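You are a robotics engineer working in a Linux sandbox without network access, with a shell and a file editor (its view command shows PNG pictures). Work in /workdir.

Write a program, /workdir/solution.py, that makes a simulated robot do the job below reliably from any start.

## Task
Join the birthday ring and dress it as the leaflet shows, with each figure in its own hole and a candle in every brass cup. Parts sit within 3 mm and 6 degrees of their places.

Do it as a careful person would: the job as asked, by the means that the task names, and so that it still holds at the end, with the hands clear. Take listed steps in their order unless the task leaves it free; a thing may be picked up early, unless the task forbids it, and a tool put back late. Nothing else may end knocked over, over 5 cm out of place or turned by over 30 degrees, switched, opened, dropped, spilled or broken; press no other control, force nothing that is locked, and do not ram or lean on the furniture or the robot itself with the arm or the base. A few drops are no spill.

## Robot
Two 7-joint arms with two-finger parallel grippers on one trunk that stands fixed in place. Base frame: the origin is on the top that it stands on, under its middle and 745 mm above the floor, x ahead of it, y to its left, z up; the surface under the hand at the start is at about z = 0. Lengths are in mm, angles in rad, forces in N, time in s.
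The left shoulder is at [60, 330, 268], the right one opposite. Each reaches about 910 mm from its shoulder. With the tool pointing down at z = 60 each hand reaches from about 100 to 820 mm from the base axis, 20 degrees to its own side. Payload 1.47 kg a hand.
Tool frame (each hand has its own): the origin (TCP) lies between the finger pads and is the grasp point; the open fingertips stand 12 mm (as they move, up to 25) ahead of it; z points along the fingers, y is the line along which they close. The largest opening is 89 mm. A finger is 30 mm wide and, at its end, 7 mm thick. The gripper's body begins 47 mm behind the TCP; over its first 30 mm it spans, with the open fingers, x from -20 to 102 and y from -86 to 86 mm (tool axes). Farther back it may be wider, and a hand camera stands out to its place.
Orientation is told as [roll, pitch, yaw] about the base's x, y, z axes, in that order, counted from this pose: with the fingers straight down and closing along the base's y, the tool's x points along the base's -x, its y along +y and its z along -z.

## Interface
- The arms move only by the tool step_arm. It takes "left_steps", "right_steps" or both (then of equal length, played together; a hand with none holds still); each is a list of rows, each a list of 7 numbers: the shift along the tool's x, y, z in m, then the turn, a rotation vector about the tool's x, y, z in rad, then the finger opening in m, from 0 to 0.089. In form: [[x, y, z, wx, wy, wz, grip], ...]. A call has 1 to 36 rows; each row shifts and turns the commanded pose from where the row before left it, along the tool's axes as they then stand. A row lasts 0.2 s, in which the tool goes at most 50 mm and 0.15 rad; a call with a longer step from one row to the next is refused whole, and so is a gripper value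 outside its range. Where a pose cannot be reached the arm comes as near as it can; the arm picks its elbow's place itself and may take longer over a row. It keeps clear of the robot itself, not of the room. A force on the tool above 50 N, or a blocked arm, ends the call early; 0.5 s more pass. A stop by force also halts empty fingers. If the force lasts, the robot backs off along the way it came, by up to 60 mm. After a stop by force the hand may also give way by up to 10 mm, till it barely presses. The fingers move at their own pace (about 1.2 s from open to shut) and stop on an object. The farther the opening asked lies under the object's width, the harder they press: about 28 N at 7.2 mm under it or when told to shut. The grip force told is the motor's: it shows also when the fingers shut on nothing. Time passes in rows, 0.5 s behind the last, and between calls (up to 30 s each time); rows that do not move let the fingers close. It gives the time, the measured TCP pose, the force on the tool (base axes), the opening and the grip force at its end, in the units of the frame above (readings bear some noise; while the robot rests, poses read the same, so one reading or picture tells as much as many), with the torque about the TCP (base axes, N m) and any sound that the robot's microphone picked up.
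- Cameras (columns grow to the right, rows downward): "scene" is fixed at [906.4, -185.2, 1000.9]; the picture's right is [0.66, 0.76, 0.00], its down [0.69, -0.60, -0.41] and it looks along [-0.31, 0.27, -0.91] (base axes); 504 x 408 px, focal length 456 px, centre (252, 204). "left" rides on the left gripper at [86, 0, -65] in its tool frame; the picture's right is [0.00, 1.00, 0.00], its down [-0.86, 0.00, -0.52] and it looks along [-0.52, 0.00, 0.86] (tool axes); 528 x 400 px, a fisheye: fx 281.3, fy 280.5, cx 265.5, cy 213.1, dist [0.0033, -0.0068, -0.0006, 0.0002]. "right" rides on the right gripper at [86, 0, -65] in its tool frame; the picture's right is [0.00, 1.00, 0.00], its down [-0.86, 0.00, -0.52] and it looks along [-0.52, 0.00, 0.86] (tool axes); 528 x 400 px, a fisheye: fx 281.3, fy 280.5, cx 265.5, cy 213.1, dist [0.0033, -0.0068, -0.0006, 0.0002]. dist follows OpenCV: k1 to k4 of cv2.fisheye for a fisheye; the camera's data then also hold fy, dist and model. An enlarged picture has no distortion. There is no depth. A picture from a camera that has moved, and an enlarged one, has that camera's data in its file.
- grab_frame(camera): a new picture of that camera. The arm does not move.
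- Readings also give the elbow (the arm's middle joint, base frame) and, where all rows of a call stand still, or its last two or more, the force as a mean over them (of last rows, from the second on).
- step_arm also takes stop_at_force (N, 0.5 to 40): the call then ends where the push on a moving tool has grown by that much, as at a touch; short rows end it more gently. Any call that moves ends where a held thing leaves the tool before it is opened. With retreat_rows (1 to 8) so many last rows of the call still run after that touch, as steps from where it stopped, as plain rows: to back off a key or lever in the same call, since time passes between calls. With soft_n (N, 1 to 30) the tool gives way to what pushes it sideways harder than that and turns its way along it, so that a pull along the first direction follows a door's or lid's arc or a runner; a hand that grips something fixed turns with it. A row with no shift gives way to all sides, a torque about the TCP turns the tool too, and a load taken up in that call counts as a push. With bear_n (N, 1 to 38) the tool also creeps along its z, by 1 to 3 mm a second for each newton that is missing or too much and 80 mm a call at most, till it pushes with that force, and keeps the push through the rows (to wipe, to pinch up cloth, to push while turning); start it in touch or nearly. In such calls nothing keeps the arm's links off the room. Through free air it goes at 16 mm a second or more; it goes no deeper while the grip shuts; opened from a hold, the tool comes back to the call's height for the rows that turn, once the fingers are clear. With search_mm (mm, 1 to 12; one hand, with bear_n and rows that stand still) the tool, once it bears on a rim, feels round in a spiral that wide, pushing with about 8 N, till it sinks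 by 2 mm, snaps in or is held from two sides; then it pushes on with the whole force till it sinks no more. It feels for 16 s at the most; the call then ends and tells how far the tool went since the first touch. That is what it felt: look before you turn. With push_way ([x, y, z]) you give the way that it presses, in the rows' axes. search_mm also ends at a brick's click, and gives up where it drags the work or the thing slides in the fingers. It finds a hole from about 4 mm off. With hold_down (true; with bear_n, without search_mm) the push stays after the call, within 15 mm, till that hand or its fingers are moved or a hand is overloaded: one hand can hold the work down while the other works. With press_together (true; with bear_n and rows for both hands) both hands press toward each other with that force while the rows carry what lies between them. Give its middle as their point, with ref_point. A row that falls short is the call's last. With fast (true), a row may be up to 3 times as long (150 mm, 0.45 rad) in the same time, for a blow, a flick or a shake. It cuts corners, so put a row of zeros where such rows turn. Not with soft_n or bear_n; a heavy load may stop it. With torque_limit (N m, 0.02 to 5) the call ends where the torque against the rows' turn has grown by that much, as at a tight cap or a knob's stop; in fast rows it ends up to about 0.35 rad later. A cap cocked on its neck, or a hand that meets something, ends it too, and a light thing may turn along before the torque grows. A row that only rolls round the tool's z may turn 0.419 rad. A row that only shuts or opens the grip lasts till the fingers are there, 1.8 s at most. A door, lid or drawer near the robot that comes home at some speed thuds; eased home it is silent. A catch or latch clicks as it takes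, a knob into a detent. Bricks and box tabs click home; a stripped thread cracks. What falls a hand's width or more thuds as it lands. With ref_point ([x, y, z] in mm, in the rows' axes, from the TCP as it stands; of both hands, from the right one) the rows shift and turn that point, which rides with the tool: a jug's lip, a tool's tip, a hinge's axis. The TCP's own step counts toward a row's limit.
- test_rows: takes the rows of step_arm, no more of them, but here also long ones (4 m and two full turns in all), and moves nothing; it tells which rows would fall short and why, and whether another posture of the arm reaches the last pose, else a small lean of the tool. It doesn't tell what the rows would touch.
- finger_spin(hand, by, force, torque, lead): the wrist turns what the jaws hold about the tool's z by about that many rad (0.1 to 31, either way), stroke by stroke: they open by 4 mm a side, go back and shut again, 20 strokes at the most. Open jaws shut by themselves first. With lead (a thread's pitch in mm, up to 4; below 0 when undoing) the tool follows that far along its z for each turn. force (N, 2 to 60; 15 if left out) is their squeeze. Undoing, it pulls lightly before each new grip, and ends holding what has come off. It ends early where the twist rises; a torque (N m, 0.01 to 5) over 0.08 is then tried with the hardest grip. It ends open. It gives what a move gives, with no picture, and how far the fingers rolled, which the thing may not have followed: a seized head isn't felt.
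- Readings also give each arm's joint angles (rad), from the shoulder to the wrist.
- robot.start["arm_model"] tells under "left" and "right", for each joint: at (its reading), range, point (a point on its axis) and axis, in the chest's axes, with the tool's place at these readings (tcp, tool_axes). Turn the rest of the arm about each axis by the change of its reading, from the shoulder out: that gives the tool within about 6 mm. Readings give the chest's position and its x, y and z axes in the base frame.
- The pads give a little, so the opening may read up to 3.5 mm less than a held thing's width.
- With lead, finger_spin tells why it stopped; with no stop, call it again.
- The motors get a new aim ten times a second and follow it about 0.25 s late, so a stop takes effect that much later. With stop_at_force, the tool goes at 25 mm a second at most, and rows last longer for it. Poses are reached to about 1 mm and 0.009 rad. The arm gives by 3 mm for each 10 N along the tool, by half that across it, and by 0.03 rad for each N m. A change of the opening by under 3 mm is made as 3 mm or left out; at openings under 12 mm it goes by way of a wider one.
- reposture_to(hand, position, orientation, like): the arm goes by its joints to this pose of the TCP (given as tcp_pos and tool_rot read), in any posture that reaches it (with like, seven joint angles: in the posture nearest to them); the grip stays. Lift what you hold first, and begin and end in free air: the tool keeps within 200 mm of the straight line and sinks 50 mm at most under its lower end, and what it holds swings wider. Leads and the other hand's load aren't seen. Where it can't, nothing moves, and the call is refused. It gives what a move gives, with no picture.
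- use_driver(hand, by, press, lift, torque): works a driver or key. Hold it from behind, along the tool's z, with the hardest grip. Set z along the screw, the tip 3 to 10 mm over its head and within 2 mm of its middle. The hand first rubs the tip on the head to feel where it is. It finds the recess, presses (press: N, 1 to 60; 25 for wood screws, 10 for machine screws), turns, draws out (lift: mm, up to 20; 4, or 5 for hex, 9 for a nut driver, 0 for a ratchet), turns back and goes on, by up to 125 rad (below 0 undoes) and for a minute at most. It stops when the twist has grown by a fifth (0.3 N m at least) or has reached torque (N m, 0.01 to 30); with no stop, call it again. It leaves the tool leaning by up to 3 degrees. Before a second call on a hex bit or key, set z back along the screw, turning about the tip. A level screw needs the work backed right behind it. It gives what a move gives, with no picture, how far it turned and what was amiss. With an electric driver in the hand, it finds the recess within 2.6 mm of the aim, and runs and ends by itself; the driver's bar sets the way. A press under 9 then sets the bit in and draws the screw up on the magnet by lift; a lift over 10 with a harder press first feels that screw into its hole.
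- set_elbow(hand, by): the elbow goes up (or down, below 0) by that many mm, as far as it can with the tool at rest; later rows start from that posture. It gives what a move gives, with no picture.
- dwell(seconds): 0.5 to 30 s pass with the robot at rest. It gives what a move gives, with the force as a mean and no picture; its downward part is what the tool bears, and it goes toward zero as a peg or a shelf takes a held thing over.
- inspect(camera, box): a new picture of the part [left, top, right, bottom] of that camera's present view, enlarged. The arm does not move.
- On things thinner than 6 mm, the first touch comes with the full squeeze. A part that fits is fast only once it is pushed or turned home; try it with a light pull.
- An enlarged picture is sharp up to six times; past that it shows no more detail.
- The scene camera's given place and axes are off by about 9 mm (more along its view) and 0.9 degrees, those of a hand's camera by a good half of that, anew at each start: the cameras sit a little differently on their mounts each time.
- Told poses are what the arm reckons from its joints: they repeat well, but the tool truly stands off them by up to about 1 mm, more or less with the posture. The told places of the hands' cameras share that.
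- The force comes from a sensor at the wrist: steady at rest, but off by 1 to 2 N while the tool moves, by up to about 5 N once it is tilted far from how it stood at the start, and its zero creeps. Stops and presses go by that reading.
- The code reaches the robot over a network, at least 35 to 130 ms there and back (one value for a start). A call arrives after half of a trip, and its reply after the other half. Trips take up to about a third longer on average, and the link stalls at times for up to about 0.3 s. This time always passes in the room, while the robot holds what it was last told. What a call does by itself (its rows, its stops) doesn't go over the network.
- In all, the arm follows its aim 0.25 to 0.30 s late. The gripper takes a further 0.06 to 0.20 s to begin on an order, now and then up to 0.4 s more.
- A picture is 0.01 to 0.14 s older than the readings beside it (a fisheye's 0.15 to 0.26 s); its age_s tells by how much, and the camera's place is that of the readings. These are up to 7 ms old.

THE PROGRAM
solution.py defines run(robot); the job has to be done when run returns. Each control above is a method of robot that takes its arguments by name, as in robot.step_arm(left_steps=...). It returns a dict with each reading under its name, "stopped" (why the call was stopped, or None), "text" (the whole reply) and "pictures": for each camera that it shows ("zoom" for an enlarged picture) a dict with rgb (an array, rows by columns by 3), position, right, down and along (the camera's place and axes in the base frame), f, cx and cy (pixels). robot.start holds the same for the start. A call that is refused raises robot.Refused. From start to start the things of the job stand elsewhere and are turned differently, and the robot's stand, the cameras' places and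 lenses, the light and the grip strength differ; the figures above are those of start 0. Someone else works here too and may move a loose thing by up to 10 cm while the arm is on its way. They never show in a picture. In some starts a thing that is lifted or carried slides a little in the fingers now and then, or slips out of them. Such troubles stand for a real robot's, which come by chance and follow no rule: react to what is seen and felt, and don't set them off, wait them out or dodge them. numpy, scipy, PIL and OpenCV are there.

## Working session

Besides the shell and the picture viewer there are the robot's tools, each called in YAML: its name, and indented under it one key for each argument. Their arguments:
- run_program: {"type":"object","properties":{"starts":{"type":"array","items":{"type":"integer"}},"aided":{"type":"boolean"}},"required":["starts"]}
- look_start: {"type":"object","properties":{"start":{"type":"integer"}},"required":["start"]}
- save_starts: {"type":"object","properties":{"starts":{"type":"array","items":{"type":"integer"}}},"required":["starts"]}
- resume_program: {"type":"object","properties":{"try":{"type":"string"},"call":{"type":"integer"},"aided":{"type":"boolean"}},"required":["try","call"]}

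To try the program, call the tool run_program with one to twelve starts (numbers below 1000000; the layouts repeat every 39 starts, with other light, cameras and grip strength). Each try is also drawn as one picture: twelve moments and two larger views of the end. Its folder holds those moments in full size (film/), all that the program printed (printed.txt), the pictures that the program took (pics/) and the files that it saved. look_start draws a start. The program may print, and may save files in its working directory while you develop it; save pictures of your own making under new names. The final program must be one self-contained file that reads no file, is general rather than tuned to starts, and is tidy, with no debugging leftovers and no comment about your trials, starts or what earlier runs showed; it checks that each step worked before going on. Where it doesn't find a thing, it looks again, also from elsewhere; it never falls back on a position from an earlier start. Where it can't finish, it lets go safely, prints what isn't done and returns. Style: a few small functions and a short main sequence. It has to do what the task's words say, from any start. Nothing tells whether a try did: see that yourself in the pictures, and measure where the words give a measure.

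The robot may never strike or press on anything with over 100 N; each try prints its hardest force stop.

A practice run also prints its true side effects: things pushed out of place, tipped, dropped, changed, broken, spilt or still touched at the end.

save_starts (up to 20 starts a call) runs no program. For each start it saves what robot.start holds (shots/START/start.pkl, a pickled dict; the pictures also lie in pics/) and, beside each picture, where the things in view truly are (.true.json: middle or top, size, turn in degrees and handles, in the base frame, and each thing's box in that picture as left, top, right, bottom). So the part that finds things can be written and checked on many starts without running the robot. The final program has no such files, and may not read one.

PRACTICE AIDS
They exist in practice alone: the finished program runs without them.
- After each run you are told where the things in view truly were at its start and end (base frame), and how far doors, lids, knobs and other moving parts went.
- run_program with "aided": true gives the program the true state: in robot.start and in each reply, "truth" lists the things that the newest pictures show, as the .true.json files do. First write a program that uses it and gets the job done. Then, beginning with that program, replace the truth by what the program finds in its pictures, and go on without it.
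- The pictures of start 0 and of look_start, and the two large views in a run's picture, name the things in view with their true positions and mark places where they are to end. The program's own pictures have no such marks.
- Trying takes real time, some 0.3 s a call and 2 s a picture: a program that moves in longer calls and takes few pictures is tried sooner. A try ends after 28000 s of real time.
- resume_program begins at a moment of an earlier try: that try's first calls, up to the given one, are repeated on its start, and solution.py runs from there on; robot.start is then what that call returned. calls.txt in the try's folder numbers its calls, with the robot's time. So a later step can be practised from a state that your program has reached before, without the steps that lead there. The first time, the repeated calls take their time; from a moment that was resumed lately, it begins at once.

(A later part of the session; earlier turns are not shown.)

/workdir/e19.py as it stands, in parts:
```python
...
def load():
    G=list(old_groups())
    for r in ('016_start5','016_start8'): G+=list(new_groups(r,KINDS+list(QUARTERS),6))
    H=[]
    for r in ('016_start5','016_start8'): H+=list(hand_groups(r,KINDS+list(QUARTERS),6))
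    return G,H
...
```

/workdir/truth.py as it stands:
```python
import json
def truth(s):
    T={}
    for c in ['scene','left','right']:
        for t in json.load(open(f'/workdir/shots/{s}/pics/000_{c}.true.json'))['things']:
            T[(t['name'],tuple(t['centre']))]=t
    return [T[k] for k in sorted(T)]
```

View /workdir/runs/046_start467/film.png

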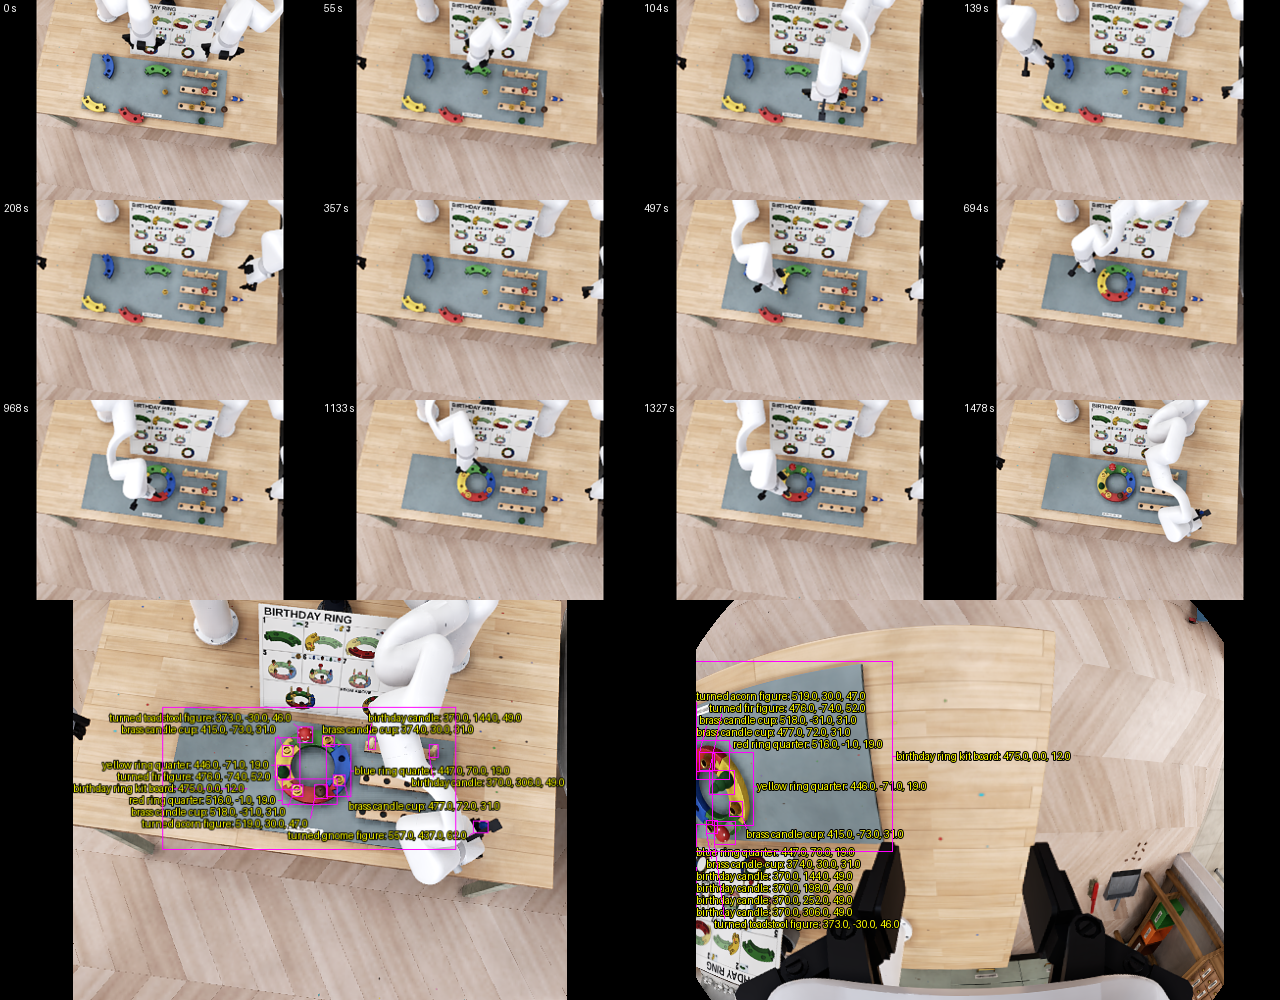

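```bash
cd /workdir && sed -n 825,1425p solution.py
```

```text
# ----------------------------------------------------------------- the table

def viewpoint(arm, target, distance, earlier, heights):
    """A pose from which the arm's camera sees the target from a new side, if there is one."""
    yaw, lean, off = grid(np.arange(0, 360, 30) + rng.uniform(0, 30), (-20, 0, 20), (8, 18, 28)).T
    poses = (shift(*target) @ turn(z=yaw) @ turn(y=-lean) @ DOWN @ shift(*-CAMERA[:3, 3])
             @ turn(y=-off) @ shift(z=-distance) @ turn(y=off))
    rays = unit((poses @ CAMERA)[:, :3, 3] - target)
    hidden = heights.clearance(target + rays[:, None] * np.linspace(50, distance, 30)[:, None]) < 0
    cost = abs(lean) / 40 + 3 * np.maximum(.75 - rays[:, 2], 0) + 3 * hidden
    for view in earlier:
        apart = np.degrees(np.arccos((rays @ unit(view.camera[:3, 3] - target)).clip(-1, 1)))
        cost += np.maximum(50 - apart, 0) / 8
    points = apply(poses, hand_points(int(arm.grip), 10))
    cost[(heights.clearance(points) <= 10) | (points[..., 2].min(1) <= 90)] = np.inf
    ways = arm.ways(poses, cost, heights, arm.joints, .3) + arm.ways(poses, cost + 1.8, heights, HOME, .3)
    return min(ways, key=lambda way: way.cost).pose if ways else None


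def snap(arm, target=None, radius=None):
    """A picture from the arm's camera; with a radius, an enlarged one of what lies about the target."""
    if not radius:
        return View(arm.robot.grab_frame(camera=arm.side)["pictures"][arm.side], arm)
    arm.hold_still()
    camera, size = arm.pose @ CAMERA, np.array(arm.lens["rgb"].shape[1::-1])
    half = arm.lens["f"] * np.arctan(radius / norm(target - camera[:3, 3]))
    middle = project(arm.lens, camera, target).clip(0, size)
    box = np.r_[(middle - half).clip(0), (middle + half).clip(0, size)]
    return View(arm.robot.inspect(camera=arm.side, box=box.astype(int).tolist())["pictures"]["zoom"], arm)


class Table:
    """Where everything stands, and the looking that keeps this up to date."""

    def __init__(self, robot):
        self.arms = [Arm(robot, side) for side in ("left", "right")]
        self.board, self.leaflet = Thing("board"), Thing("leaflet")
        self.parts = [Thing(kind) for kind in (*QUARTERS, *FIGURES, *["cup"] * 4, *["candle"] * 4)]
        self.quarters = dict(zip(QUARTERS, self.parts))
        self.green = self.quarters["green"]
        self.green.place = Place("green", "green", np.eye(4), 0)
        self.calibrated, self.setbacks = False, 0

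    def known(self, *without):
        things = [self.board, self.leaflet, *self.parts]
        return [thing for thing in things if thing.pose is not None and thing not in without]

    def loose(self, *without):
        return [part for part in self.known(self.board, self.leaflet, *without) if not part.place]

    def joined(self):
        return [quarter for quarter in self.quarters.values() if quarter.place]

    def unfilled(self):
        return [place for place in PLACES if not any(part.place is place for part in self.parts)]

    def centre(self):
        return (self.green.pose @ shift(-RING_RADIUS, 0, 20))[:3, 3]

    def goal(self, place):
        """Where a part belongs. A quarter aims to close the ring; one between two others shares any misfit."""
        before = self.quarters[place.quarter].pose
        if place.kind not in QUARTERS:
            return before @ place.offset
        count = QUARTERS.index(place.kind) + 1
        after = self.quarters[QUARTERS[count % 4]]
        start = before @ around(45, SLACK)
        end = (after.pose if after.place else self.green.pose @ around(90 * count, SLACK)) @ around(-45, SLACK)
        along = np.degrees(np.arctan2(end[1, 3] - start[1, 3], end[0, 3] - start[0, 3]))
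        first, last = (shift(*joint[:3, 3]) @ turn(z=along - 90 + angle) @ around(-angle, SLACK)
                       for joint, angle in ((start, -45), (end, 45)))
        return (first + last) / 2 if after.place else first

    def fills(self, part, pose, place):
        """Whether the part, in this pose, sits in that place."""
        if part.kind != place.kind or not self.quarters[place.quarter].place:
            return False
        off, middle = inv(self.goal(place)) @ pose, part.shape.middle[None]
        straight = tilt(off) < 6 if part.shape.is_round else tilt(off) < 3 and abs(heading(off)) < 6
        return straight and norm(apply(off, middle) - middle) < 3

    def heights(self, *without):
        return Heights(self.known(*without), floor=270 if self.leaflet.pose is None else 0)

    def sights(self, views, thing, *without):
        return [Sight(view, thing, self.known(thing, *without)) for view in views]

    def rest(self, *arms):
        for arm in arms:
            arm.rest(self.heights())

    def go(self, arm, goal, height=0):
        """Send an arm to hover so high over a goal, with the other one out of its way."""
        self.rest(*[other for other in self.arms if other is not arm])
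        arm.travel(shift(z=height) @ goal if arm.load else raised(goal, height), goal, self.heights())

    def look(self, target, distance, count, radius=None, arms=None):
        """Pictures of the target from several sides, by the nearer arm as far as it can."""
        views, heights = [], self.heights()
        for arm in arms or sorted(self.arms, key=lambda arm: norm(arm.home[:3, 3] - target)):
            while len(views) < count and (pose := viewpoint(arm, target, distance, views, heights)) is not None:
                self.go(arm, pose)
                views.append(snap(arm, target, radius))
        if not views:
            raise Setback("no camera gets a view of the spot")
        return views

    def calibrate(self):
        """Find each camera's true seat, and make the two arms agree, by looking at the green quarter."""
        def fit_seat(pose, seat):
            arm.mount = seat
            return *fit(sights, pose, pose, 9 * FLAT, (14, 14, 10, 8, 6, 4, 3, 2, 1, 1, .7, .7),
                        mount_leeway=(6, 6, 10, .012, .012, .012)), arm.mount

        self.find_large_things()
        spots = []
        for arm in self.arms:
            views = [view for distance in (280, 190) for view in self.look(self.green.middle, distance, 2, 90, [arm])]
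            sights = self.sights(views, self.green)
            either_way = self.green.pose, self.green.pose @ shift(-12) @ turn(z=180)
            guesses = product(either_way, shift(*grid((-7, 0, 7), (-7, 0, 7)).T))
            self.green.pose, support, arm.mount = surest(fit_seat(*guess) for guess in guesses)
            if support < SURE:
                arm.mount = np.eye(4)
                raise Setback(f"the {arm.side} camera cannot make out the green quarter")
            spots.append(self.green.middle)
        if norm(spots[1] - spots[0]) > 6:
            raise Setback("the green quarter has moved")
        self.arms[0].stand = shift(*spots[1] - spots[0])
        self.calibrated = True

    def find_large_things(self):
        """Find the board, the leaflet and the ring from high above."""
        views = []
        self.rest(*self.arms)
        for arm in self.arms:
            self.go(arm, shift(rng.uniform(590, 620), .25 * arm.home[1, 3], 340) @ turn(z=180) @ DOWN)
            views.append(snap(arm))
            if not self.calibrated:
                ahead = views[-1].pixels(grid(range(400, 650, 10), range(-300, 250, 10), [BOARD_TOP]))
                arm.grey = np.median(sample(views[-1].colour, ahead[None])[0], 0)
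        x, y = grid(range(340, 740, 20), range(-300, 300, 20)).T
        self.board.pose = search_flat([Sight(view, self.board, []) for view in views], shift(x, y))
        x, y, yaw = grid(range(-360, -140, 20), range(-240, 240, 20), (-20, -10, 0, 10, 20)).T
        self.leaflet.pose = search_flat([Sight(view, self.leaflet, []) for view in views],
                                        self.board.pose @ shift(x, y) @ turn(z=yaw))
        for arm in self.arms:
            arm.leaflet_edge = apply(self.leaflet.pose @ LEAFLET_LEAN, grid([0], range(-210, 211, 20), [297]))
        if self.green.pose is None:
            self.green.pose = self.board.pose @ shift(z=BOARD_TOP)
        span, frame = 180 // len(self.joined()), shift(*self.centre())
        x, y, yaw = grid(range(-135, 136, 15), range(-135, 136, 15), range(-span, span, 15)).T
        self.shift_ring(search_flat(self.ring_sights(views, *self.parts),
                                    frame @ shift(x, y) @ turn(z=yaw) @ inv(frame) @ self.green.pose))

    def survey(self):
        """Look over the whole table, follow what has moved and find what is missing."""
        self.find_large_things()
        views = []
        for y in (-330, -110, 110, 330):
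            views += self.look(apply(self.board.pose, rng.normal([[-10, y, 20]], [30, 20, 0]))[0], 300, 3)
        for part in self.loose():
            pose, sureness = refine(self.sights(views, part), part.pose)
            part.pose = pose if sureness > GOOD else None
        for part in self.parts:
            if part.pose is None:
                self.find(part, views)

    def find(self, part, views):
        for part.pose, sureness in search(self.sights(views, part), self.board.pose, self.leaflet.pose):
            if sureness > SURE or self.locate(part):
                return
        part.pose = None

    def locate(self, part):
        """Look closely at where a part is thought to be; note what place it fills and tell whether it is there."""
        for _ in range(3):
            aim = part.middle
            sights = self.sights(self.look(aim, 200, 3, part.shape.radius + 45), part)
            part.pose, sureness = surest([refine(sights, part.pose), search_near(sights, aim, 6)])
            if sureness < LIKELY or norm(part.middle - aim) < 20:
                break
        part.place = None
        if sureness > GOOD:
            part.place = next((place for place in self.unfilled() if self.fills(part, part.pose, place)), None)
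        else:
            part.pose = None
        for other in self.parts:
            if other.place and not self.quarters[other.place.quarter].place:
                other.place = None
        return sureness > GOOD

    def ring_sights(self, views, *without):
        """Sights of all the joined quarters, each as a part of the green one."""
        members = {quarter: Thing(quarter.kind, quarter.shape.moved(inv(self.green.pose) @ quarter.pose))
                   for quarter in self.joined()}
        return [Sight(view, member, self.known(quarter, *without))
                for quarter, member in members.items() for view in views]

    def shift_ring(self, green_pose):
        change = green_pose @ inv(self.green.pose)
        for part in self.parts:
            if part.place:
                part.pose = change @ part.pose

    def follow_ring(self, views):
        """The ring lies loose, so every use of it begins with fitting it anew."""
        sights = self.ring_sights(views)
        pose, support = fit(sights, self.green.pose, shift(*self.centre()), 3 * FLAT + [0, 0, .3, 0, 0, 0],
                            (8, 5, 3, 2, 1.3, .8))
        if quality(sights, pose, support) < GOOD:
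            raise Setback("the ring is not where it was")
        self.shift_ring(pose)

    def check_ring(self):
        """Measure each joint of the ring, and look whether all that has been put in place is there."""
        views = self.look(self.centre(), 250, 3, 125)
        self.follow_ring(views)
        for quarter in self.joined():
            quarter.pose = fit(self.sights(views, quarter), quarter.pose, quarter.pose, FLAT, (3, 2, 1.3, .8))[0]
        placed = [part for part in self.parts[1:] if part.place]
        with_candle = [part.place.quarter for part in placed if part.kind == "candle"]
        enough = GOOD if any(part.shape.is_round for part in placed) else CLEAR
        for part in placed:
            if part.place and not (part.kind == "cup" and part.place.quarter in with_candle):
                part.pose = self.goal(part.place) if part.shape.is_round else part.pose
                pose, sureness = refine(self.sights(views, part), part.pose)
                if not (sureness > enough and self.fills(part, pose, part.place) or self.locate(part)):
                    raise Setback(f"the {part} is gone from its place")

    def berths(self, part, rest, near):
        """Poses for a part on this side of the table, with room around it; a lying one points to the table's middle."""
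        heights, count = self.heights(part), 3000
        x, y, yaw = rng.uniform([-140, -250, 0], [140, 450, 360], (count, 3)).T * [[1], [np.copysign(1, near[1])], [1]]
        yaw = np.copysign(90, -y) if part.shape.is_round and tilt(rest) > 1 else yaw
        spin = rng.choice([0, 180 * part.shape.is_round], count)
        poses = shift(self.board.pose[0, 3] + x, y) @ turn(z=yaw) @ rest @ turn(z=spin)
        poses[:, 2, 3] += heights.under(poses[:, :3, 3])
        points = apply(poses, np.r_[part.shape.corners[::6], part.shape.cloud[::3]])
        from_ring = norm((points - self.centre())[..., :2], axis=2).min(1)
        from_edge = ([self.board.pose[0, 3] + 160, 530] - abs(points[..., :2])).min((1, 2))
        room = np.min([heights.room(points).min(1), from_ring - SITE, from_edge], 0)
        hand_room = heights.room(apply(poses, grid([0], [0], (90, 150)))).min(1)
        way = from_ring + norm(poses[:, :3, 3] - near, axis=1) / 2
        faults = way / 10 - np.minimum(room, 45) - np.minimum(hand_room, 45) + rng.uniform(0, 30, count)
        return poses[room > 8][np.argsort(faults[room > 8])[:80]]


# ------------------------------------------------------------------ handling

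Plan = namedtuple("Plan", "cost arm tool held_at width goals", defaults=[np.inf] + [None] * 5)
PLAY, HOVER, EASY = 12, 32, 7


@lru_cache(None)
def grips(shape):
    """The ways to hold a shape: how much each is disliked, the shape's pose in the tool frame and its width."""
    choices = (grid(range(-150, 151, 10), (-12, -8, 0, 8, 12), (3, 5, 8, 12)) if shape.is_round
               else grid(range(-20, 21, 10), [0], (4, 7)))
    ways = []
    for (hold, width, dislike), (lean, aside, depth) in product(shape.holds, choices):
        held_at = inv(hold @ turn(y=lean) @ DOWN @ shift(aside, 0, depth - fingertip(width)))
        x, y, z = apply(held_at, shape.corners).T
        if not ((abs(y) > width / 2 + 1.5) & (abs(x) < 17) & (z < fingertip(width) + 2)).any():
            at_pad_edge = min(depth, 15 - abs(aside)) < 4  # where a narrow rim is easily squeezed out
            ways.append((dislike * (1 + 2 * at_pad_edge) + (aside / 10) ** 2 + 5 / depth, held_at, width))
    return ways


def pinches(part):
    """Ways to pinch a part from above just as it lies, told like grips, and the pose in which to set it down."""
    pose, ways = likenesses(part.shape, part.pose)[0], []
    points = apply(pose, np.r_[part.shape.corners, part.shape.cloud])
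    for spot, (yaw, lean, depth) in zip(rng.choice(points, 600), rng.uniform([0, -25, 1], [360, 25, 7], (600, 3))):
        tips = shift(*spot[:2], part.middle[2] - depth) @ turn(z=yaw) @ turn(y=lean) @ DOWN
        x, y, z = apply(inv(tips), points).T
        between = y[(abs(x) < 17) & (z < 2)]
        if len(between) > 10 and (width := np.ptp(between)) < 60:
            tips = tips @ shift(y=between.min() + width / 2)
            dislike = (width + norm(tips[:3, 3] - part.middle)) / 10 + 3 / depth
            ways.append((dislike, shift(z=fingertip(width)) @ inv(tips) @ pose, width))
    return ways, turn(z=-heading(pose)) @ shift(*-part.middle[:2], 2 - points[:, 2].min()) @ pose


def likenesses(shape, pose):
    """All the poses in which a shape looks as it does in this one."""
    if not shape.is_round:
        return pose[None]
    if tilt(pose) > .5:
        pose = shift(*pose[:3, 3]) @ turn(z=np.degrees(np.arctan2(pose[1, 2], pose[0, 2]))) @ turn(y=tilt(pose))
    return pose @ turn(z=np.arange(0, 360, 15))


def awkwardness(tools):
    """A cost for leaning the hand; its fingers have to close along a fairly level line."""
    lean, slant = tilt(tools @ DOWN), abs(tools[:, 2, 1])
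    return np.where((lean < 72) & (slant < .45), (lean / 35) ** 2 + lean / 60 + 3 * slant, np.inf)


def crowding(tools, width, heights, least):
    """The awkwardness of each tool pose, with a cost for coming near anything; `least` is the margin it must keep."""
    costs = awkwardness(tools)
    for margin, price in ((least, np.inf), (1, 6), (2.5, 2), (5, .8), (9, .4)):
        able = np.flatnonzero(costs < np.inf)
        points = np.vstack([hand_points(int(width + play), margin) for play in (0, PLAY)])
        costs[able[heights.clearance(apply(tools[able], points)) < 0]] += price
    return costs


def carry_cost(arm, takes, take_costs, puts, put_costs, heights):
    """The cost of going from home to one of the takes, and from there straight to one of the puts; and that take."""
    for first in arm.ways(takes, take_costs, heights, HOME)[:3]:
        for second in arm.ways(puts, put_costs, heights, first.joints):
            return first.cost + second.cost, first.pose
    return np.inf, None


def best_plan(table, part, holds, goals, limit=np.inf):
    """The best way, under a cost limit, for an arm to take the part by one of the holds to one of the goals."""
    heights, starts = table.heights(part), likenesses(part.shape, part.pose)
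    least = 1 if table.setbacks < 3 else -1
    whim = .2 + table.setbacks / 2
    ways = [(dislike + rng.uniform(0, whim), held_at, width, starts @ inv(held_at), goals @ inv(held_at))
            for dislike, held_at, width in holds]
    bounds = [dislike + awkwardness(takes).min() + awkwardness(puts).min(initial=np.inf)
              for dislike, _, _, takes, puts in ways]
    best = Plan(limit)
    for i in np.argsort(bounds):
        dislike, held_at, width, takes, puts = ways[i]
        if bounds[i] + .5 >= best.cost:
            break
        take_costs = crowding(takes, width, heights, least)
        if dislike + take_costs.min() >= best.cost:
            continue
        put_costs = crowding(puts, width, heights, least)
        for arm in table.arms:
            if dislike + take_costs.min() + put_costs.min() + .3 < best.cost:
                cost, tool = carry_cost(arm, takes, take_costs, puts, put_costs, heights)
                best = Plan(cost + dislike, arm, tool, held_at, width, goals) if cost + dislike < best.cost else best
    return best


def take(table, part, plan):
    """Hover over the part, make sure of it, grip it and lift it."""
    arm, tool, shape = plan.arm, plan.tool, part.shape
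    arm.grip = round(plan.width + PLAY)
    fingertips = apply(tool, hand_points(arm.grip, 0))[:, 2].min()
    height = part.points[:, 2].max() + 15 - fingertips
    table.rest(arm)
    table.go(arm, tool, height)
    sights = table.sights([snap(arm, part.middle, shape.radius + 25)], part)
    fits = [fit(sights, guess, centred(shape, guess), [.3, .3, .03, 1e-4, 1e-4, .003])
            for guess in shift(*grid((0, -3, 3), (0, -3, 3)).T) @ part.pose]
    pose, support = next(found for found in fits if found[1] >= .7 * surest(fits)[1])
    if quality(sights, pose, support) < GOOD or norm(centred(shape, pose) - centred(shape, part.pose)) > 6:
        raise Setback(f"the {part} is not where it was")
    tool = pose @ inv(part.pose) @ tool
    arm.move([raised(tool, height)])
    if arm.move([tool], pace=5, stop_at_force=5):
        if norm((arm.pose - tool)[:3, 3]) > 3:
            raise Setback(f"the hand met something on its way to the {part}")
        arm.move([raised(arm.pose, 1)])
    arm.set_grip(0)
    if abs(arm.read("finger_gap") - plan.width) > 4:
        raise Setback(f"the fingers did not shut on the {part}")
    arm.load, part.pose, part.taken_at, part.held_at = part, None, plan.held_at, plan.held_at
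    arm.move([raised(arm.pose, HOVER)], pace=12)


def see_load(arm):
    """Find how the part lies in the fingers.

    One picture tells little about distance, so the part is taken to have slid
    along the line of sight, or to have swivelled, only if that fits clearly better.
    """
    part, middle = arm.load, centred(arm.load.shape, arm.load.held_at)
    view = snap(arm, (arm.pose @ middle)[:3, 3], part.shape.radius + 12)
    sights, as_taken = [Sight(view, part, [])], view.tool @ part.taken_at
    pads = view.tool @ shift(z=fingertip(view.gap) - 7)
    along_sight = pads @ twist(swing(UP, unit((middle - CAMERA)[:3, 3])))
    pose, support = fit(sights, as_taken, along_sight, [1, 1, .1, .02, .006, .02], (3, 2, 1.3, .8, .5))
    slips = [shift(), shift(-7), shift(7), *turn(y=(-12, 12, -30, 30, -50, 50))]
    guesses = [shift(z=-sag) @ pads @ slip @ inv(pads) @ as_taken for slip, sag in product(slips, (-2, 4, 10))]
    for guess, lead in [(view.tool @ part.held_at, .12), *product(guesses, [.18])]:
        slid = fit(sights, guess, pads, [2, 1, 2, .02, .1, .02], (6, 4, 3, 2, 1.3, .8, .5))
        if slid[1] > max(support + lead, .35 + lead):
            pose, support = slid
        if support > .57:
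            break
    if support < .2:
        raise Setback(f"the {part} has shifted in the fingers")
    part.held_at = inv(view.tool) @ pose


def best_tool(table, arm, goals, strain=.1):
    """The best tool pose that brings the load into one of the goals, on a low and straight way."""
    heights, tools = table.heights(), goals @ inv(arm.load.held_at)
    costs = crowding(tools, arm.read("finger_gap"), heights, least=-1)
    for way in arm.ways(tools, costs, heights, arm.joints, strain):
        if arm.route(shift(z=HOVER) @ way.pose, way.pose, heights, margin=0):
            return way.pose
    raise Setback(f"there is no way to set the {arm.load} down")


def line_up(table, arm, place):
    """Hover over the place till the load and the ring, seen together, are in line; gives the pose to go down to."""
    for looks in range(5):
        tool = best_tool(table, arm, likenesses(arm.load.shape, table.goal(place)), strain=.1 + 10 * looks)
        off = norm(untwist(inv(arm.pose) @ shift(z=HOVER) @ tool).reshape(2, 3), axis=1)
        if looks and (off < [3, .05]).all():
            return tool
        table.go(arm, tool, HOVER)
        see_load(arm)
        table.follow_ring([snap(arm, (table.goal(place) @ shift(z=20))[:3, 3], 110)])
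    raise Setback(f"the {arm.load} does not come into line with its place")


def let_go(arm):
    part, arm.load = arm.load, None
    part.pose = arm.pose @ part.held_at
    arm.set_grip(arm.read("finger_gap") + PLAY - 1)
    arm.move([raised(arm.pose, HOVER)], pace=12)


def press_home(arm, tool):
    """Go down to the tool pose, giving way where a rim pushes the load aside; tells whether it got there."""
    arm.move([shift(z=HOVER) @ tool])
    free_force, aside = arm.read("force"), np.zeros(3)
    arm.move([shift(z=-1) @ tool], pace=2, stop_at_force=4)
    for _ in range(4):
        if (arm.pose - tool)[2, 3] < 1.5:
            break
        rows = [[*step, 0, 0, 0, 0] for step in [(aside @ arm.pose[:3, :3] / 1000).tolist()] + [[0, 0, 0]] * 7]
        arm.step(rows, bear_n=7, push_way=(-arm.pose[2, :3]).tolist())
        push = arm.read("force") - free_force
        aside = unit(push * [1, 1, 0]) * .8 * (norm(push[:2]) > 1.5)
        if push[2] > 4 and not aside.any():
            break
    return (arm.pose - tool)[2, 3] < 3


def feel_slide(arm, rim):
    """A load that has met the rim at this height too soon must have slid down in the fingers."""
    part, tool = arm.load, arm.pose
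    if 2.5 < (tool @ part.held_at)[2, 3] - rim < 20:
        as_taken = tool @ part.taken_at
        part.held_at = part.taken_at = inv(tool) @ shift(z=rim - as_taken[2, 3]) @ as_taken


def draw_round(table, arm, place):
    """Play in the joints lets the ring go askew; ease it back by the part that the hand holds in it."""
    skew = (inv(table.green.pose @ around(180)) @ table.quarters["red"].pose)[1, 3]
    if abs(skew) > 1.3:
        side = np.sign(place.offset[1, 3])
        joint = table.quarters[place.quarter].pose @ around(45 * side)
        inward = np.copysign(1.8, skew) * side * (-1) ** QUARTERS.index(place.quarter)
        arm.move([shift(*-inward * joint[:2, 0], .5) @ arm.pose], pace=1.5, stop_at_force=5)


def insert(table, arm, place):
    """Put the load into its place. If it catches, line it up anew and try a little nearer and farther."""
    part = arm.load
    for nearer in (0, 0, 2, -2):
        tool, goal = line_up(table, arm, place), table.goal(place)
        to_camera = unit((tool @ CAMERA - goal)[:3, 3] * [1, 1, 0])
        if press_home(arm, shift(*nearer * to_camera) @ tool):
            if part.shape.is_round:
                draw_round(table, arm, place)
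            let_go(arm)
            part.pose, part.place = goal, place
            return table.check_ring()
        feel_slide(arm, goal[2, 3] + place.depth)
        arm.move([shift(z=HOVER) @ arm.pose], pace=8)
    raise Setback(f"the {part} does not go into its place")


def set_down(table, arm, berths):
    """Lower the load onto a free spot till it touches."""
    tool = best_tool(table, arm, berths)
    table.go(arm, tool, HOVER / 2)
    goal = tool @ arm.load.held_at
    see_load(arm)
    tool = best_tool(table, arm, goal[None])
    arm.move([shift(z=HOVER / 2) @ tool])
    arm.move([shift(z=-5) @ tool], pace=2, stop_at_force=3)
    let_go(arm)


def move_aside(table, part, limit):
    """Move a part to a free spot, upright unless that is much harder; tells whether there was a way under the limit."""
    best = Plan(limit)
    options = [(grips(part.shape), rest, 11 * (tilt(rest) > 1)) for rest in part.shape.rests]
    if table.setbacks:
        options.append((*pinches(part), 25))
    for holds, rest, penalty in options:
        plan = best_plan(table, part, holds, table.berths(part, rest, part.middle), best.cost - penalty)
        best = plan if plan.arm else best
    if best.arm:
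        part.detours += 1
        take(table, part, best)
        set_down(table, best.arm, best.goals)
    return bool(best.arm)


def in_the_way(table, part):
    """The loose parts that lie on this one or on the ring's site, the uppermost first."""
    def covers(other):
        points = apply(part.pose, part.shape.cloud)
        return other.middle[2] > part.middle[2] and (Heights([other]).under(points) > points[:, 2]).mean() > .05

    return sorted((other for other in table.loose(part)
                   if covers(other) or norm((other.points - table.centre())[:, :2], axis=1).min() < SITE),
                  key=lambda other: -other.middle[2])


def advance(table, place):
    """Fill the place, or else do one move that makes way for that."""
    goal = table.goal(place)
    part = min((part for part in table.loose() if part.kind == place.kind), default=None,
               key=lambda part: norm(part.middle - goal[:3, 3]))
    if not part or not table.locate(part):
        raise Setback(f"no {Thing(place.kind)} is to be found")
    if part.place:
        return
    movers, plan = in_the_way(table, part), Plan()
    if not movers:
        plan = best_plan(table, part, grips(part.shape), likenesses(part.shape, goal))
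    if not movers and plan.cost > EASY:
        gaps = {other: min(norm(other.middle - spot) for spot in (part.middle, goal[:3, 3])) for other in table.loose()}
        near = [other for other in gaps if other is part or not plan.arm and gaps[other] < 150 - 40 * other.detours]
        movers = sorted(near, key=lambda other: (other.detours - 2 * (tilt(other.pose) > 20), gaps[other]))
    for mover in movers:
        if mover is not part and not table.locate(mover):
            raise Setback(f"the {mover} is not where it was")
        if mover.place or move_aside(table, mover, plan.cost - 1 - 4 * mover.detours):
            return
    if not plan.arm:
        raise Setback(f"there is no way to take the {part}")
    take(table, part, plan)
    insert(table, plan.arm, place)
    table.setbacks = 0


def free_hands(table):
    """Set down whatever a hand still holds and draw the hands back."""
    for arm in table.arms:
        if arm.load:
            put_away(table, arm)
        if arm.grip == 0:
            arm.set_grip(arm.read("finger_gap") + PLAY)
        if arm.pose[2, 3] < 150:
            arm.move([raised(arm.pose, 60)], pace=12)
    table.rest(*table.arms)


def put_away(table, arm):
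    """Lower a load that cannot be used till it touches, over a free spot if there is a way to one."""
    part = arm.load
    with suppress(Setback):
        berths = np.concatenate([table.berths(part, rest, arm.pose[:3, 3]) for rest in part.shape.rests])
        table.go(arm, best_tool(table, arm, berths), HOVER)
    if arm.load:
        arm.load = None
        arm.move([shift(z=-150) @ arm.pose], pace=3, stop_at_force=3)


# ------------------------------------------------------------------- the job

MOST_MOVES, MOST_SETBACKS_IN_A_ROW = 80, 8


def take_stock(table):
    """Find out how everything stands, at the start and after each setback."""
    if table.calibrated:
        free_hands(table)
    else:
        table.calibrate()
    table.survey()
    table.check_ring()


def run(robot):
    table, up_to_date = Table(robot), False
    for _ in range(MOST_MOVES):
        try:
            if not up_to_date:
                take_stock(table)
                up_to_date = True
            if not table.unfilled():
                break
            advance(table, table.unfilled()[0])
        except (Setback, robot.Refused) as setback:
            print(f"Setback: {setback}.")
            up_to_date, table.setbacks = False, table.setbacks + 1
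            if table.setbacks > MOST_SETBACKS_IN_A_ROW:
                break
    with suppress(Setback, robot.Refused):
        free_hands(table)
    for place in table.unfilled():
        print(f"Not done: the {Thing(place.kind)} at the {place.quarter} quarter.")
```

```bash
cd /workdir && ls; ls src tmp | head -150 | tr '\n' ' '; ls dev* 2>/dev/null; nproc; free -m
```

```text
body.py
build.sh
dev.py
dev_409.py
dev_collect.py
dev_rest.py
dev_trace.py
ds.py
e1.py
e10.py
e11.py
e12.py
e13.py
e14.py
e15.py
e16.py
e17.py
e18.py
e19.py
e2.py
e20.py
e21.py
e22.py
e23.py
e24.py
e25.py
e26.py
e27.py
e28.py
e28b.py
e28c.py
e28d.py
e29.py
e3.py
e30.py
e31.py
e32.py
e33.py
e34.py
e35.py
e36.py
e37.py
e38.py
e39.py
e4.py
e40.py
e41.py
e42.py
e43.py
e44.py
e45.py
e46.py
e47.py
e48.py
e49.py
e5.py
e50.py
e51.py
e52.py
e53.py
e54.py
e55.py
e56.py
e57.py
e58.py
e59.py
e6.py
e60.py
e61.py
e62.py
e63.py
e64.py
e65.py
e66.py
e67.py
e68.py
e69.py
e7.py
e70.py
e71.py
e72.py
e73.py
e74.py
e75.py
e76.py
e77.py
e8.py
e9.py
edit.py
kin.py
lg.sh
lib0.py
off.py
pics
rp.py
runs
sb.sh
shots
solution.py
src
start0
sv.py
tmp
tools_sheet.py
traj.py
truth.py
vis0.py
src: a_model.py b_hand.py c_see.py d_find.py e_table.py f_work.py  tmp: a.png b.png c.png c0.png c1.png c13.png c19.png c26.png c27.png c32.png c38.png c4.png c7.png calcases.pkl colours.pkl cur.py e14_after.txt e14_before.txt e23_before.txt e37.txt e37_old.txt e65_a.txt e65_b.txt err.txt final_031.py final_038.py final_043.py fits.pkl hyp0.pkl hyp1.pkl known.py lb_V0.pkl lb_V1.pkl lb_V2.pkl lb_V3.pkl load_new.txt load_old.txt loadcases.pkl lying.pkl m9r.npy mounts.pkl o0.txt o1.txt rows46.pkl s1.txt s409.png shades.txt src_016 src_017 src_020 src_023 src_025 src_031 src_037 src_038 src_043 w_0_1.pkl w_0_2.pkl w_10_1.pkl w_11_1.pkl w_14_1.pkl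 w_15_1.pkl w_17_1.pkl w_18_1.pkl w_19_1.pkl w_1_0.pkl w_1_2.pkl w_20_1.pkl w_22_0.pkl w_22_1.pkl w_26_1.pkl w_2_2.pkl w_31_1.pkl w_34_1.pkl w_3_1.pkl w_3_2.pkl w_4_1.pkl w_6_2.pkl w_7_0.pkl world0.pkl world1.pkl world13.pkl world19.pkl world26.pkl world27.pkl world32.pkl world38.pkl world4.pkl world7.pkl dev.py
dev_409.py
dev_collect.py
dev_rest.py
dev_trace.py
2
               total        used        free      shared  buff/cache   available
Mem:            3984         392        3582          13         269        3592
Swap:              0           0           0
```

```bash
cd /workdir; echo ----; cat dev.py | head -70; echo ----; cat dev_trace.py; echo ---; cat off.py | head -90
```

```text
----
import json,glob,cv2,numpy as np
from scipy.spatial.transform import Rotation as Rot
from scipy.optimize import least_squares
def load(f):
    c=json.load(open(f[:-4]+'.json')); c={k:(np.array(v) if isinstance(v,list) else v) for k,v in c.items()}
    c['rgb']=cv2.imread(f)[:,:,::-1].copy(); c['file']=f; return c
def axes(c):
    U,_,V=np.linalg.svd(np.c_[c['right'],c['down'],c['along']]); return U@V
def rays(c,uv):
    x=(uv[:,0]-c['cx']+.5)/c['f'];y=(uv[:,1]-c['cy']+.5)/c.get('fy',c['f'])
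    if 'dist' not in c: d=np.c_[x,y,np.ones(len(x))]; return d/np.linalg.norm(d,axis=1)[:,None]
    td=np.hypot(x,y)+1e-12;t=td.copy();k=c['dist']
    for _ in range(6): t=td/(1+k[0]*t**2+k[1]*t**4+k[2]*t**6+k[3]*t**8)
    return np.c_[np.sin(t)*x/td,np.sin(t)*y/td,np.cos(t)]
def campose(c,m):
    A=axes(c); return c['position']+A@m[:3],A@Rot.from_rotvec(m[3:6]).as_matrix()
def proj(c,m,P):
    o,A=campose(c,m); x,y,z=((P-o)@A).T
    if 'dist' not in c: return np.c_[c['f']*x/z+c['cx']-.5,c.get('fy',c['f'])*y/z+c['cy']-.5]
    r=np.hypot(x,y)+1e-9; t=np.arctan2(r,z); k=c['dist']; t=t*(1+k[0]*t**2+k[1]*t**4+k[2]*t**6+k[3]*t**8)
    return np.c_[c['f']*t*x/r+c['cx']-.5,c['fy']*t*y/r+c['cy']-.5]
def ortho(c,m,centre,half,z,res,yaw=0):
    n=int(2*half/res); g=(np.arange(n)-(n-1)/2)*res; X,Y=np.meshgrid(g,g,indexing='ij')
    cs,sn=np.cos(yaw),np.sin(yaw)
    P=np.c_[(centre[0]+cs*X-sn*Y).ravel(),(centre[1]+sn*X+cs*Y).ravel(),np.full(n*n,z)]
    uv=proj(c,m,P).reshape(n,n,2).astype(np.float32)
    return cv2.remap(c['rgb'],uv[...,0],uv[...,1],cv2.INTER_CUBIC)
----


import pickle, time, traceback, builtins
class Cap(Exception): pass
class D: setbacks=0; best=0; t=0; n=0; table=None; q=0; sup=0; truth=[]; calls=0; depth=0
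def r(x,k=1): return np.round(x,k).tolist()
def log(*a): print(f"{D.t:6.0f} c{D.calls} v{D.n}",*a,file=D.log)
def desc(p): return None if p is None else f"{r(p[:3,3])} t{tilt(p):.0f} h{heading(p):.1f}"
def vs(t,pose=None):
    pose=t.pose if pose is None else pose
    key={'cup':'candle cup','candle':'birthday candle'}.get(t.kind,t.kind)
    c=[x for x in D.truth if key in x['name']]
    if not c or pose is None: return ''
    mid=apply(pose,t.shape.middle[None])[0]; x=min(c,key=lambda x:norm(mid-x['centre']))
    return f"[err {r(mid-x['centre'])} true tilt {x['tilt']}]"
class Spy:
    def __init__(s,rb): s.rb=rb; s.start=rb.start; s.Refused=rb.Refused
    def __getattr__(s,n):
        def f(**k):
            D.calls+=1
            if D.calls>1400 or D.setbacks>6: raise Cap()
            o=getattr(s.rb,n)(**k); D.t=o.get('time',D.t); D.truth=o.get('truth') or D.truth
            if o.get('stopped') or 'bear_n' in k or 'hud' in o.get('text',''):
                side='left' if 'left_steps' in k else 'right'
                log('  ',n,{a:b for a,b in k.items() if a in('bear_n','stop_at_force')},'stopped:',o.get('stopped'),o.get(side+'_tcp_pos'),o.get(side+'_force'),o.get(side+'_finger_gap'),o.get('sound',''))
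            return o
        return f
def safe(f,*a,**k):
    try: return f(*a,**k) if f else None
    except Exception as e: log('shim error',repr(e))
def wrap(owner,name,after=None,before=None):
    g=globals(); f=getattr(owner,name) if owner else g[name]
    def w(*a,**k):
        b=safe(before,*a,**k); t0=time.process_time()
        try: o=f(*a,**k)
        except Setback as e:
            if not hasattr(e,'seen'): e.seen=1; D.setbacks+=1; log('!! SETBACK in',name,e,f'q={D.q:.2f}')
            raise
        D.dt=time.process_time()-t0
        safe(after,o,b,*a,**k)
        return o
    setattr(owner,name,w) if owner else g.__setitem__(name,w)
def rec(v,b,arm,target=None,radius=None):
    D.n+=1; T=D.table; lens={k:x for k,x in v.lens.items() if k!='rgb'}
    jpg=cv2.imencode('.jpg',v.lens['rgb'],[cv2.IMWRITE_JPEG_QUALITY,96,cv2.IMWRITE_JPEG_SAMPLING_FACTOR,cv2.IMWRITE_JPEG_SAMPLING_FACTOR_444])[1]
    things=[T.board,T.leaflet,*T.parts]
    pickle.dump(dict(n=D.n,side=arm.side,lens=lens,jpg=jpg,tool=v.tool,joints=[a.joints for a in T.arms],gap=v.gap,mount=arm.mount,grey=arm.grey,target=target,radius=radius,truth=D.truth,why=[f.name for f in traceback.extract_stack()],
        load=things.index(arm.load) if arm.load else None,world=[(t.kind,t.pose,bool(t.place),t.held_at) for t in things]),D.rec); D.rec.flush()
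def delta(a,b,frame): return r(untwist(inv(frame)@b@inv(a)@frame)*[1,1,1,57.3,57.3,57.3])
wrap(None,'snap',rec)
wrap(None,'quality',lambda o,b,s,p,sup:(setattr(D,'q',o),setattr(D,'sup',sup),setattr(D,'pose',p)))
wrap(None,'surest',lambda o,b,f:setattr(D,'q',o[1]))
wrap(None,'fit',lambda o,b,*a,**k:setattr(D,'best',max(D.best,o[1])))
wrap(None,'refine',lambda o,b,*a:setattr(D,'ref',o))
wrap(Table,'__init__',lambda o,b,T,rb:setattr(D,'table',T))
wrap(Table,'calibrate',lambda o,b,T:log('calibrated',desc(T.green.pose),vs(T.green),[r(untwist(a.mount)*[1,1,1,57,57,57]) for a in T.arms],'stand',r(T.arms[0].stand[:3,3])))
wrap(Table,'find',lambda o,b,T,p,v:log('  find',p.kind,desc(p.pose),vs(p)) if T.surveyed or p.pose is None or tilt(p.pose)>10 else None)
Table.surveyed=False
wrap(Table,'survey',lambda o,b,T:(setattr(T,'surveyed',True),log('survey',f'{D.dt:.0f}s board',desc(T.board.pose),'leaflet',desc(T.leaflet.pose))))
wrap(Table,'locate',lambda o,b,T,p:log('  locate',p.kind,desc(p.pose),f'q={D.q:.2f}',vs(p)))
wrap(Table,'follow_ring',lambda o,b,T,v:log('  ring',len(v),delta(b,T.green.pose,shift(*T.centre())),f'q={D.q:.2f}'),lambda T,v:T.green.pose)
wrap(Table,'fills',lambda o,b,T,p,pose,pl:log('  fills',o,p.kind,pl.quarter,r(apply(inv(T.goal(pl))@pose,p.shape.middle[None])[0]-p.shape.middle),f't{tilt(pose):.0f} h{heading(inv(T.goal(pl))@pose)*(not p.shape.is_round):.1f} q={D.q:.2f}',vs(p,pose)) if p.place and not o or o and (p is D.last or not p.place) else None)
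wrap(None,'press_home',lambda o,b,a,t:log('  pressed',o,r((a.pose-t)[:3,3])))
wrap(None,'draw_round',lambda o,b,T,a,p:log('  draw',p.kind,p.quarter,'skew %.2f'%(inv(T.green.pose@around(180))@T.quarters['red'].pose)[1,3],'moved',r((a.pose-b)[:3,3],2)) if p.kind not in QUARTERS else None,lambda T,a,p:a.pose)
wrap(None,'feel_slide',lambda o,b,a,rim:log('  feel',delta(b,a.load.held_at,shift(z=15))),lambda a,rim:a.load.held_at)
wrap(Arm,'rest',lambda o,b,a,h:log('  rest failed',a.side,r(a.read('joint angles'),2)) if norm((a.pose-a.home)[:3,3])>30 else None)
wrap(Table,'check_ring'); wrap(Table,'look'); wrap(Arm,'travel'); wrap(Arm,'step')
wrap(Arm,'move',lambda o,b,a,w,**k:log('   fell short',a.side,r(untwist(inv(a.pose)@w[-1]),2),r(a.read('joint angles'),2)) if o=='it fell short' else None)
wrap(None,'advance',None,lambda T,p:log('== advance',p.kind,p.quarter))
def planned(o,b,T,p,s,g,limit=np.inf):
    if not o.arm: return log('  no plan',p.kind,len(g),f'limit {limit:.0f} {D.dt:.0f}s')
    h=o.held_at
    log('  plan',p.kind,len(g),o.arm.side,f'cost {o.cost:.1f} lean {tilt(o.tool@DOWN):.0f} phi {np.degrees(np.arctan2(h[0,2],-h[2,2])):.0f} w{o.width:.1f} d{(inv(h)@shift(z=fingertip(o.width)))[:3,3].round()} {D.dt:.0f}s')
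wrap(None,'best_plan',planned)
wrap(None,'take',lambda o,b,T,p,pl:(setattr(D,'last',p),log('  took',p.kind,delta(b,D.pose,centred(p.shape,b)),f'q={D.q:.2f} gap',pl.arm.read('finger_gap'))),lambda T,p,pl:p.pose)
wrap(None,'see_load',lambda o,b,a:log('  load',delta(b,a.load.held_at,shift(z=15)),f's={D.best:.2f} gap',a.read('finger_gap'),vs(a.load,a.pose@a.load.held_at)),lambda a:(setattr(D,'best',0),a.load.held_at)[1])
wrap(None,'line_up',lambda o,b,T,a,p:log('  lined up',r(o[:3,3]),f'lean {tilt(o@DOWN):.0f}',r(a.read('joint angles'))))
for n in ('insert','set_down','best_tool','move_aside','put_away'): wrap(None,n,None,(lambda n:lambda *a,**k:log('  ',n) if n not in('insert','best_tool') else None)(n))
_run=run
def run(robot):
    D.log=open('log.txt','w',buffering=1); D.rec=open('rec.pkl','wb'); D.last=None; cv2.setNumThreads(1)
    try: _run(Spy(robot))
    except Cap: log('CAPPED')
    except Exception: log('CRASH',traceback.format_exc())
    log('END',f'cpu {time.process_time():.0f}s')
---
"""offline helpers"""
import glob,pickle,types,time,sys,subprocess
src=''.join(open(f).read() for f in sorted(glob.glob('/workdir/src/[a-z]_*.py'))); open('/workdir/tmp/cur.py','w').write(src)
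sys.path.insert(0,'/workdir/tmp')
from cur import *
from truth import truth
from known import KNOWN
class FakeArm(Arm):
    pose=None
    def read(s,n): return s.gap
def loadviews(s,pat='runs/01[45]_start%d'):
    st=pickle.load(open(f'shots/{s}/start.pkl','rb')); r=types.SimpleNamespace(start=st); arms={h:FakeArm(r,h) for h in('left','right')}; V=[]
    for tag,side,pic,tool,gap in pickle.load(open(glob.glob(pat%s)[0]+'/views.pkl','rb')):
        a=arms[side];a.pose=tool;a.gap=gap;v=View(pic,a);v.tag=tag;V.append(v)
    return arms,V
STARTS=[0,1,4,7,13,19,26,27,32,38]
def overlay(v,things,k=1):
    im=cv2.resize(v.lens['rgb'],None,fx=k,fy=k,interpolation=cv2.INTER_CUBIC)
    for t in things:
        if t.pose is None: continue
        P,N,*_=Sight(v,t,[]).outline(t.pose,max(1.,t.shape.radius/100))
        for u in (v.pixels(P)+.5)*k-.5: cv2.circle(im,(int(u[0]*16),int(u[1]*16)),6,(255,0,255),-1,shift=4)
    return im
def sheet(ims,cols,name='tmp/a.png',scale=1):
    h=max(i.shape[0] for i in ims);w=max(i.shape[1] for i in ims);S=np.zeros((h*-(-len(ims)//cols),w*cols,3),np.uint8)
    for k,i in enumerate(ims): S[k//cols*h:k//cols*h+i.shape[0],k%cols*w:k%cols*w+i.shape[1]]=i
    cv2.imwrite(name,cv2.resize(S,None,fx=scale,fy=scale,interpolation=cv2.INTER_AREA)[...,::-1])
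```

```bash
cd /workdir && grep -l -i -E "blocked|leant" runs/*/printed.txt | tr '\n' ' '; echo; grep -h -i -E "leant|hardest press" runs/*/printed.txt | sort | uniq -c | sort -rn | head -20; ls runs/043_start437 runs/046_start467; python - <<'E'
import pickle,glob,numpy as np
f=sorted(glob.glob('shots/*/start.pkl'))[0];d=pickle.load(open(f,'rb'));print(f);print(d['arm_model']['left']);print(d.keys())
E
```

```text
runs/029_start182/printed.txt runs/030_start182/printed.txt runs/045_start467/printed.txt runs/046_start467/printed.txt 
      1 the left upper arm leant on something, up to 53 N
      1 hardest press of base, trunk or arm so far: 51 N
runs/043_start437:
calls.txt
film
film.png
pics
printed.txt
solution.py

runs/046_start467:
calls.txt
film
film.png
printed.txt
solution.py
shots/0/start.pkl
{'at': [1.457, -0.61802, -0.87633, 2.18602, -0.46967, 1.40185, -2.37382], 'range': [[-3.05433, 3.05433], [-2.02458, 2.05949], [-3.05433, 3.05433], [-0.05236, 3.15905], [-3.05433, 3.05433], [-1.65806, 3.10669], [-3.05433, 3.05433]], 'point': [[60.0, 330.0, 0.0], [60.0, 330.0, 0.0], [40.7, 498.7, 238.8], [83.9, 476.0, 258.3], [359.7, 258.8, 269.0], [359.7, 258.8, 269.0], [414.5, 206.1, 172.1]], 'axis': [[0.0, 0.0, -1.0], [0.9935, 0.1135, 0.0], [0.0657, -0.5756, -0.8151], [0.5647, 0.6949, -0.4452], [-0.7098, 0.6842, 0.1677], [0.6942, 0.7198, 0.001], [-0.001, -0.0004, 1.0]], 'slides': [False, False, False, False, False, False, False], 'tcp': [414.6, 206.2, 22.3], 'tool_axes': [[-1.0, -0.0006, -0.001], [-0.0006, 1.0, 0.0004], [0.001, 0.0004, -1.0]]}
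dict_keys(['stopped', 'text', 'time', 'left_tcp_pos', 'left_tool_rot', 'left_force', 'left_ft_torque', 'left_finger_gap', 'left_gripper_force', 'left_joint angles', 'left_elbow', 'right_tcp_pos', 'right_tool_rot', 'right_force', 'right_ft_torque', 'right_finger_gap', 'right_gripper_force', 'right_joint angles', 'right_elbow', 'chest position', 'chest axes', 'pictures', 'arm_model'])
```

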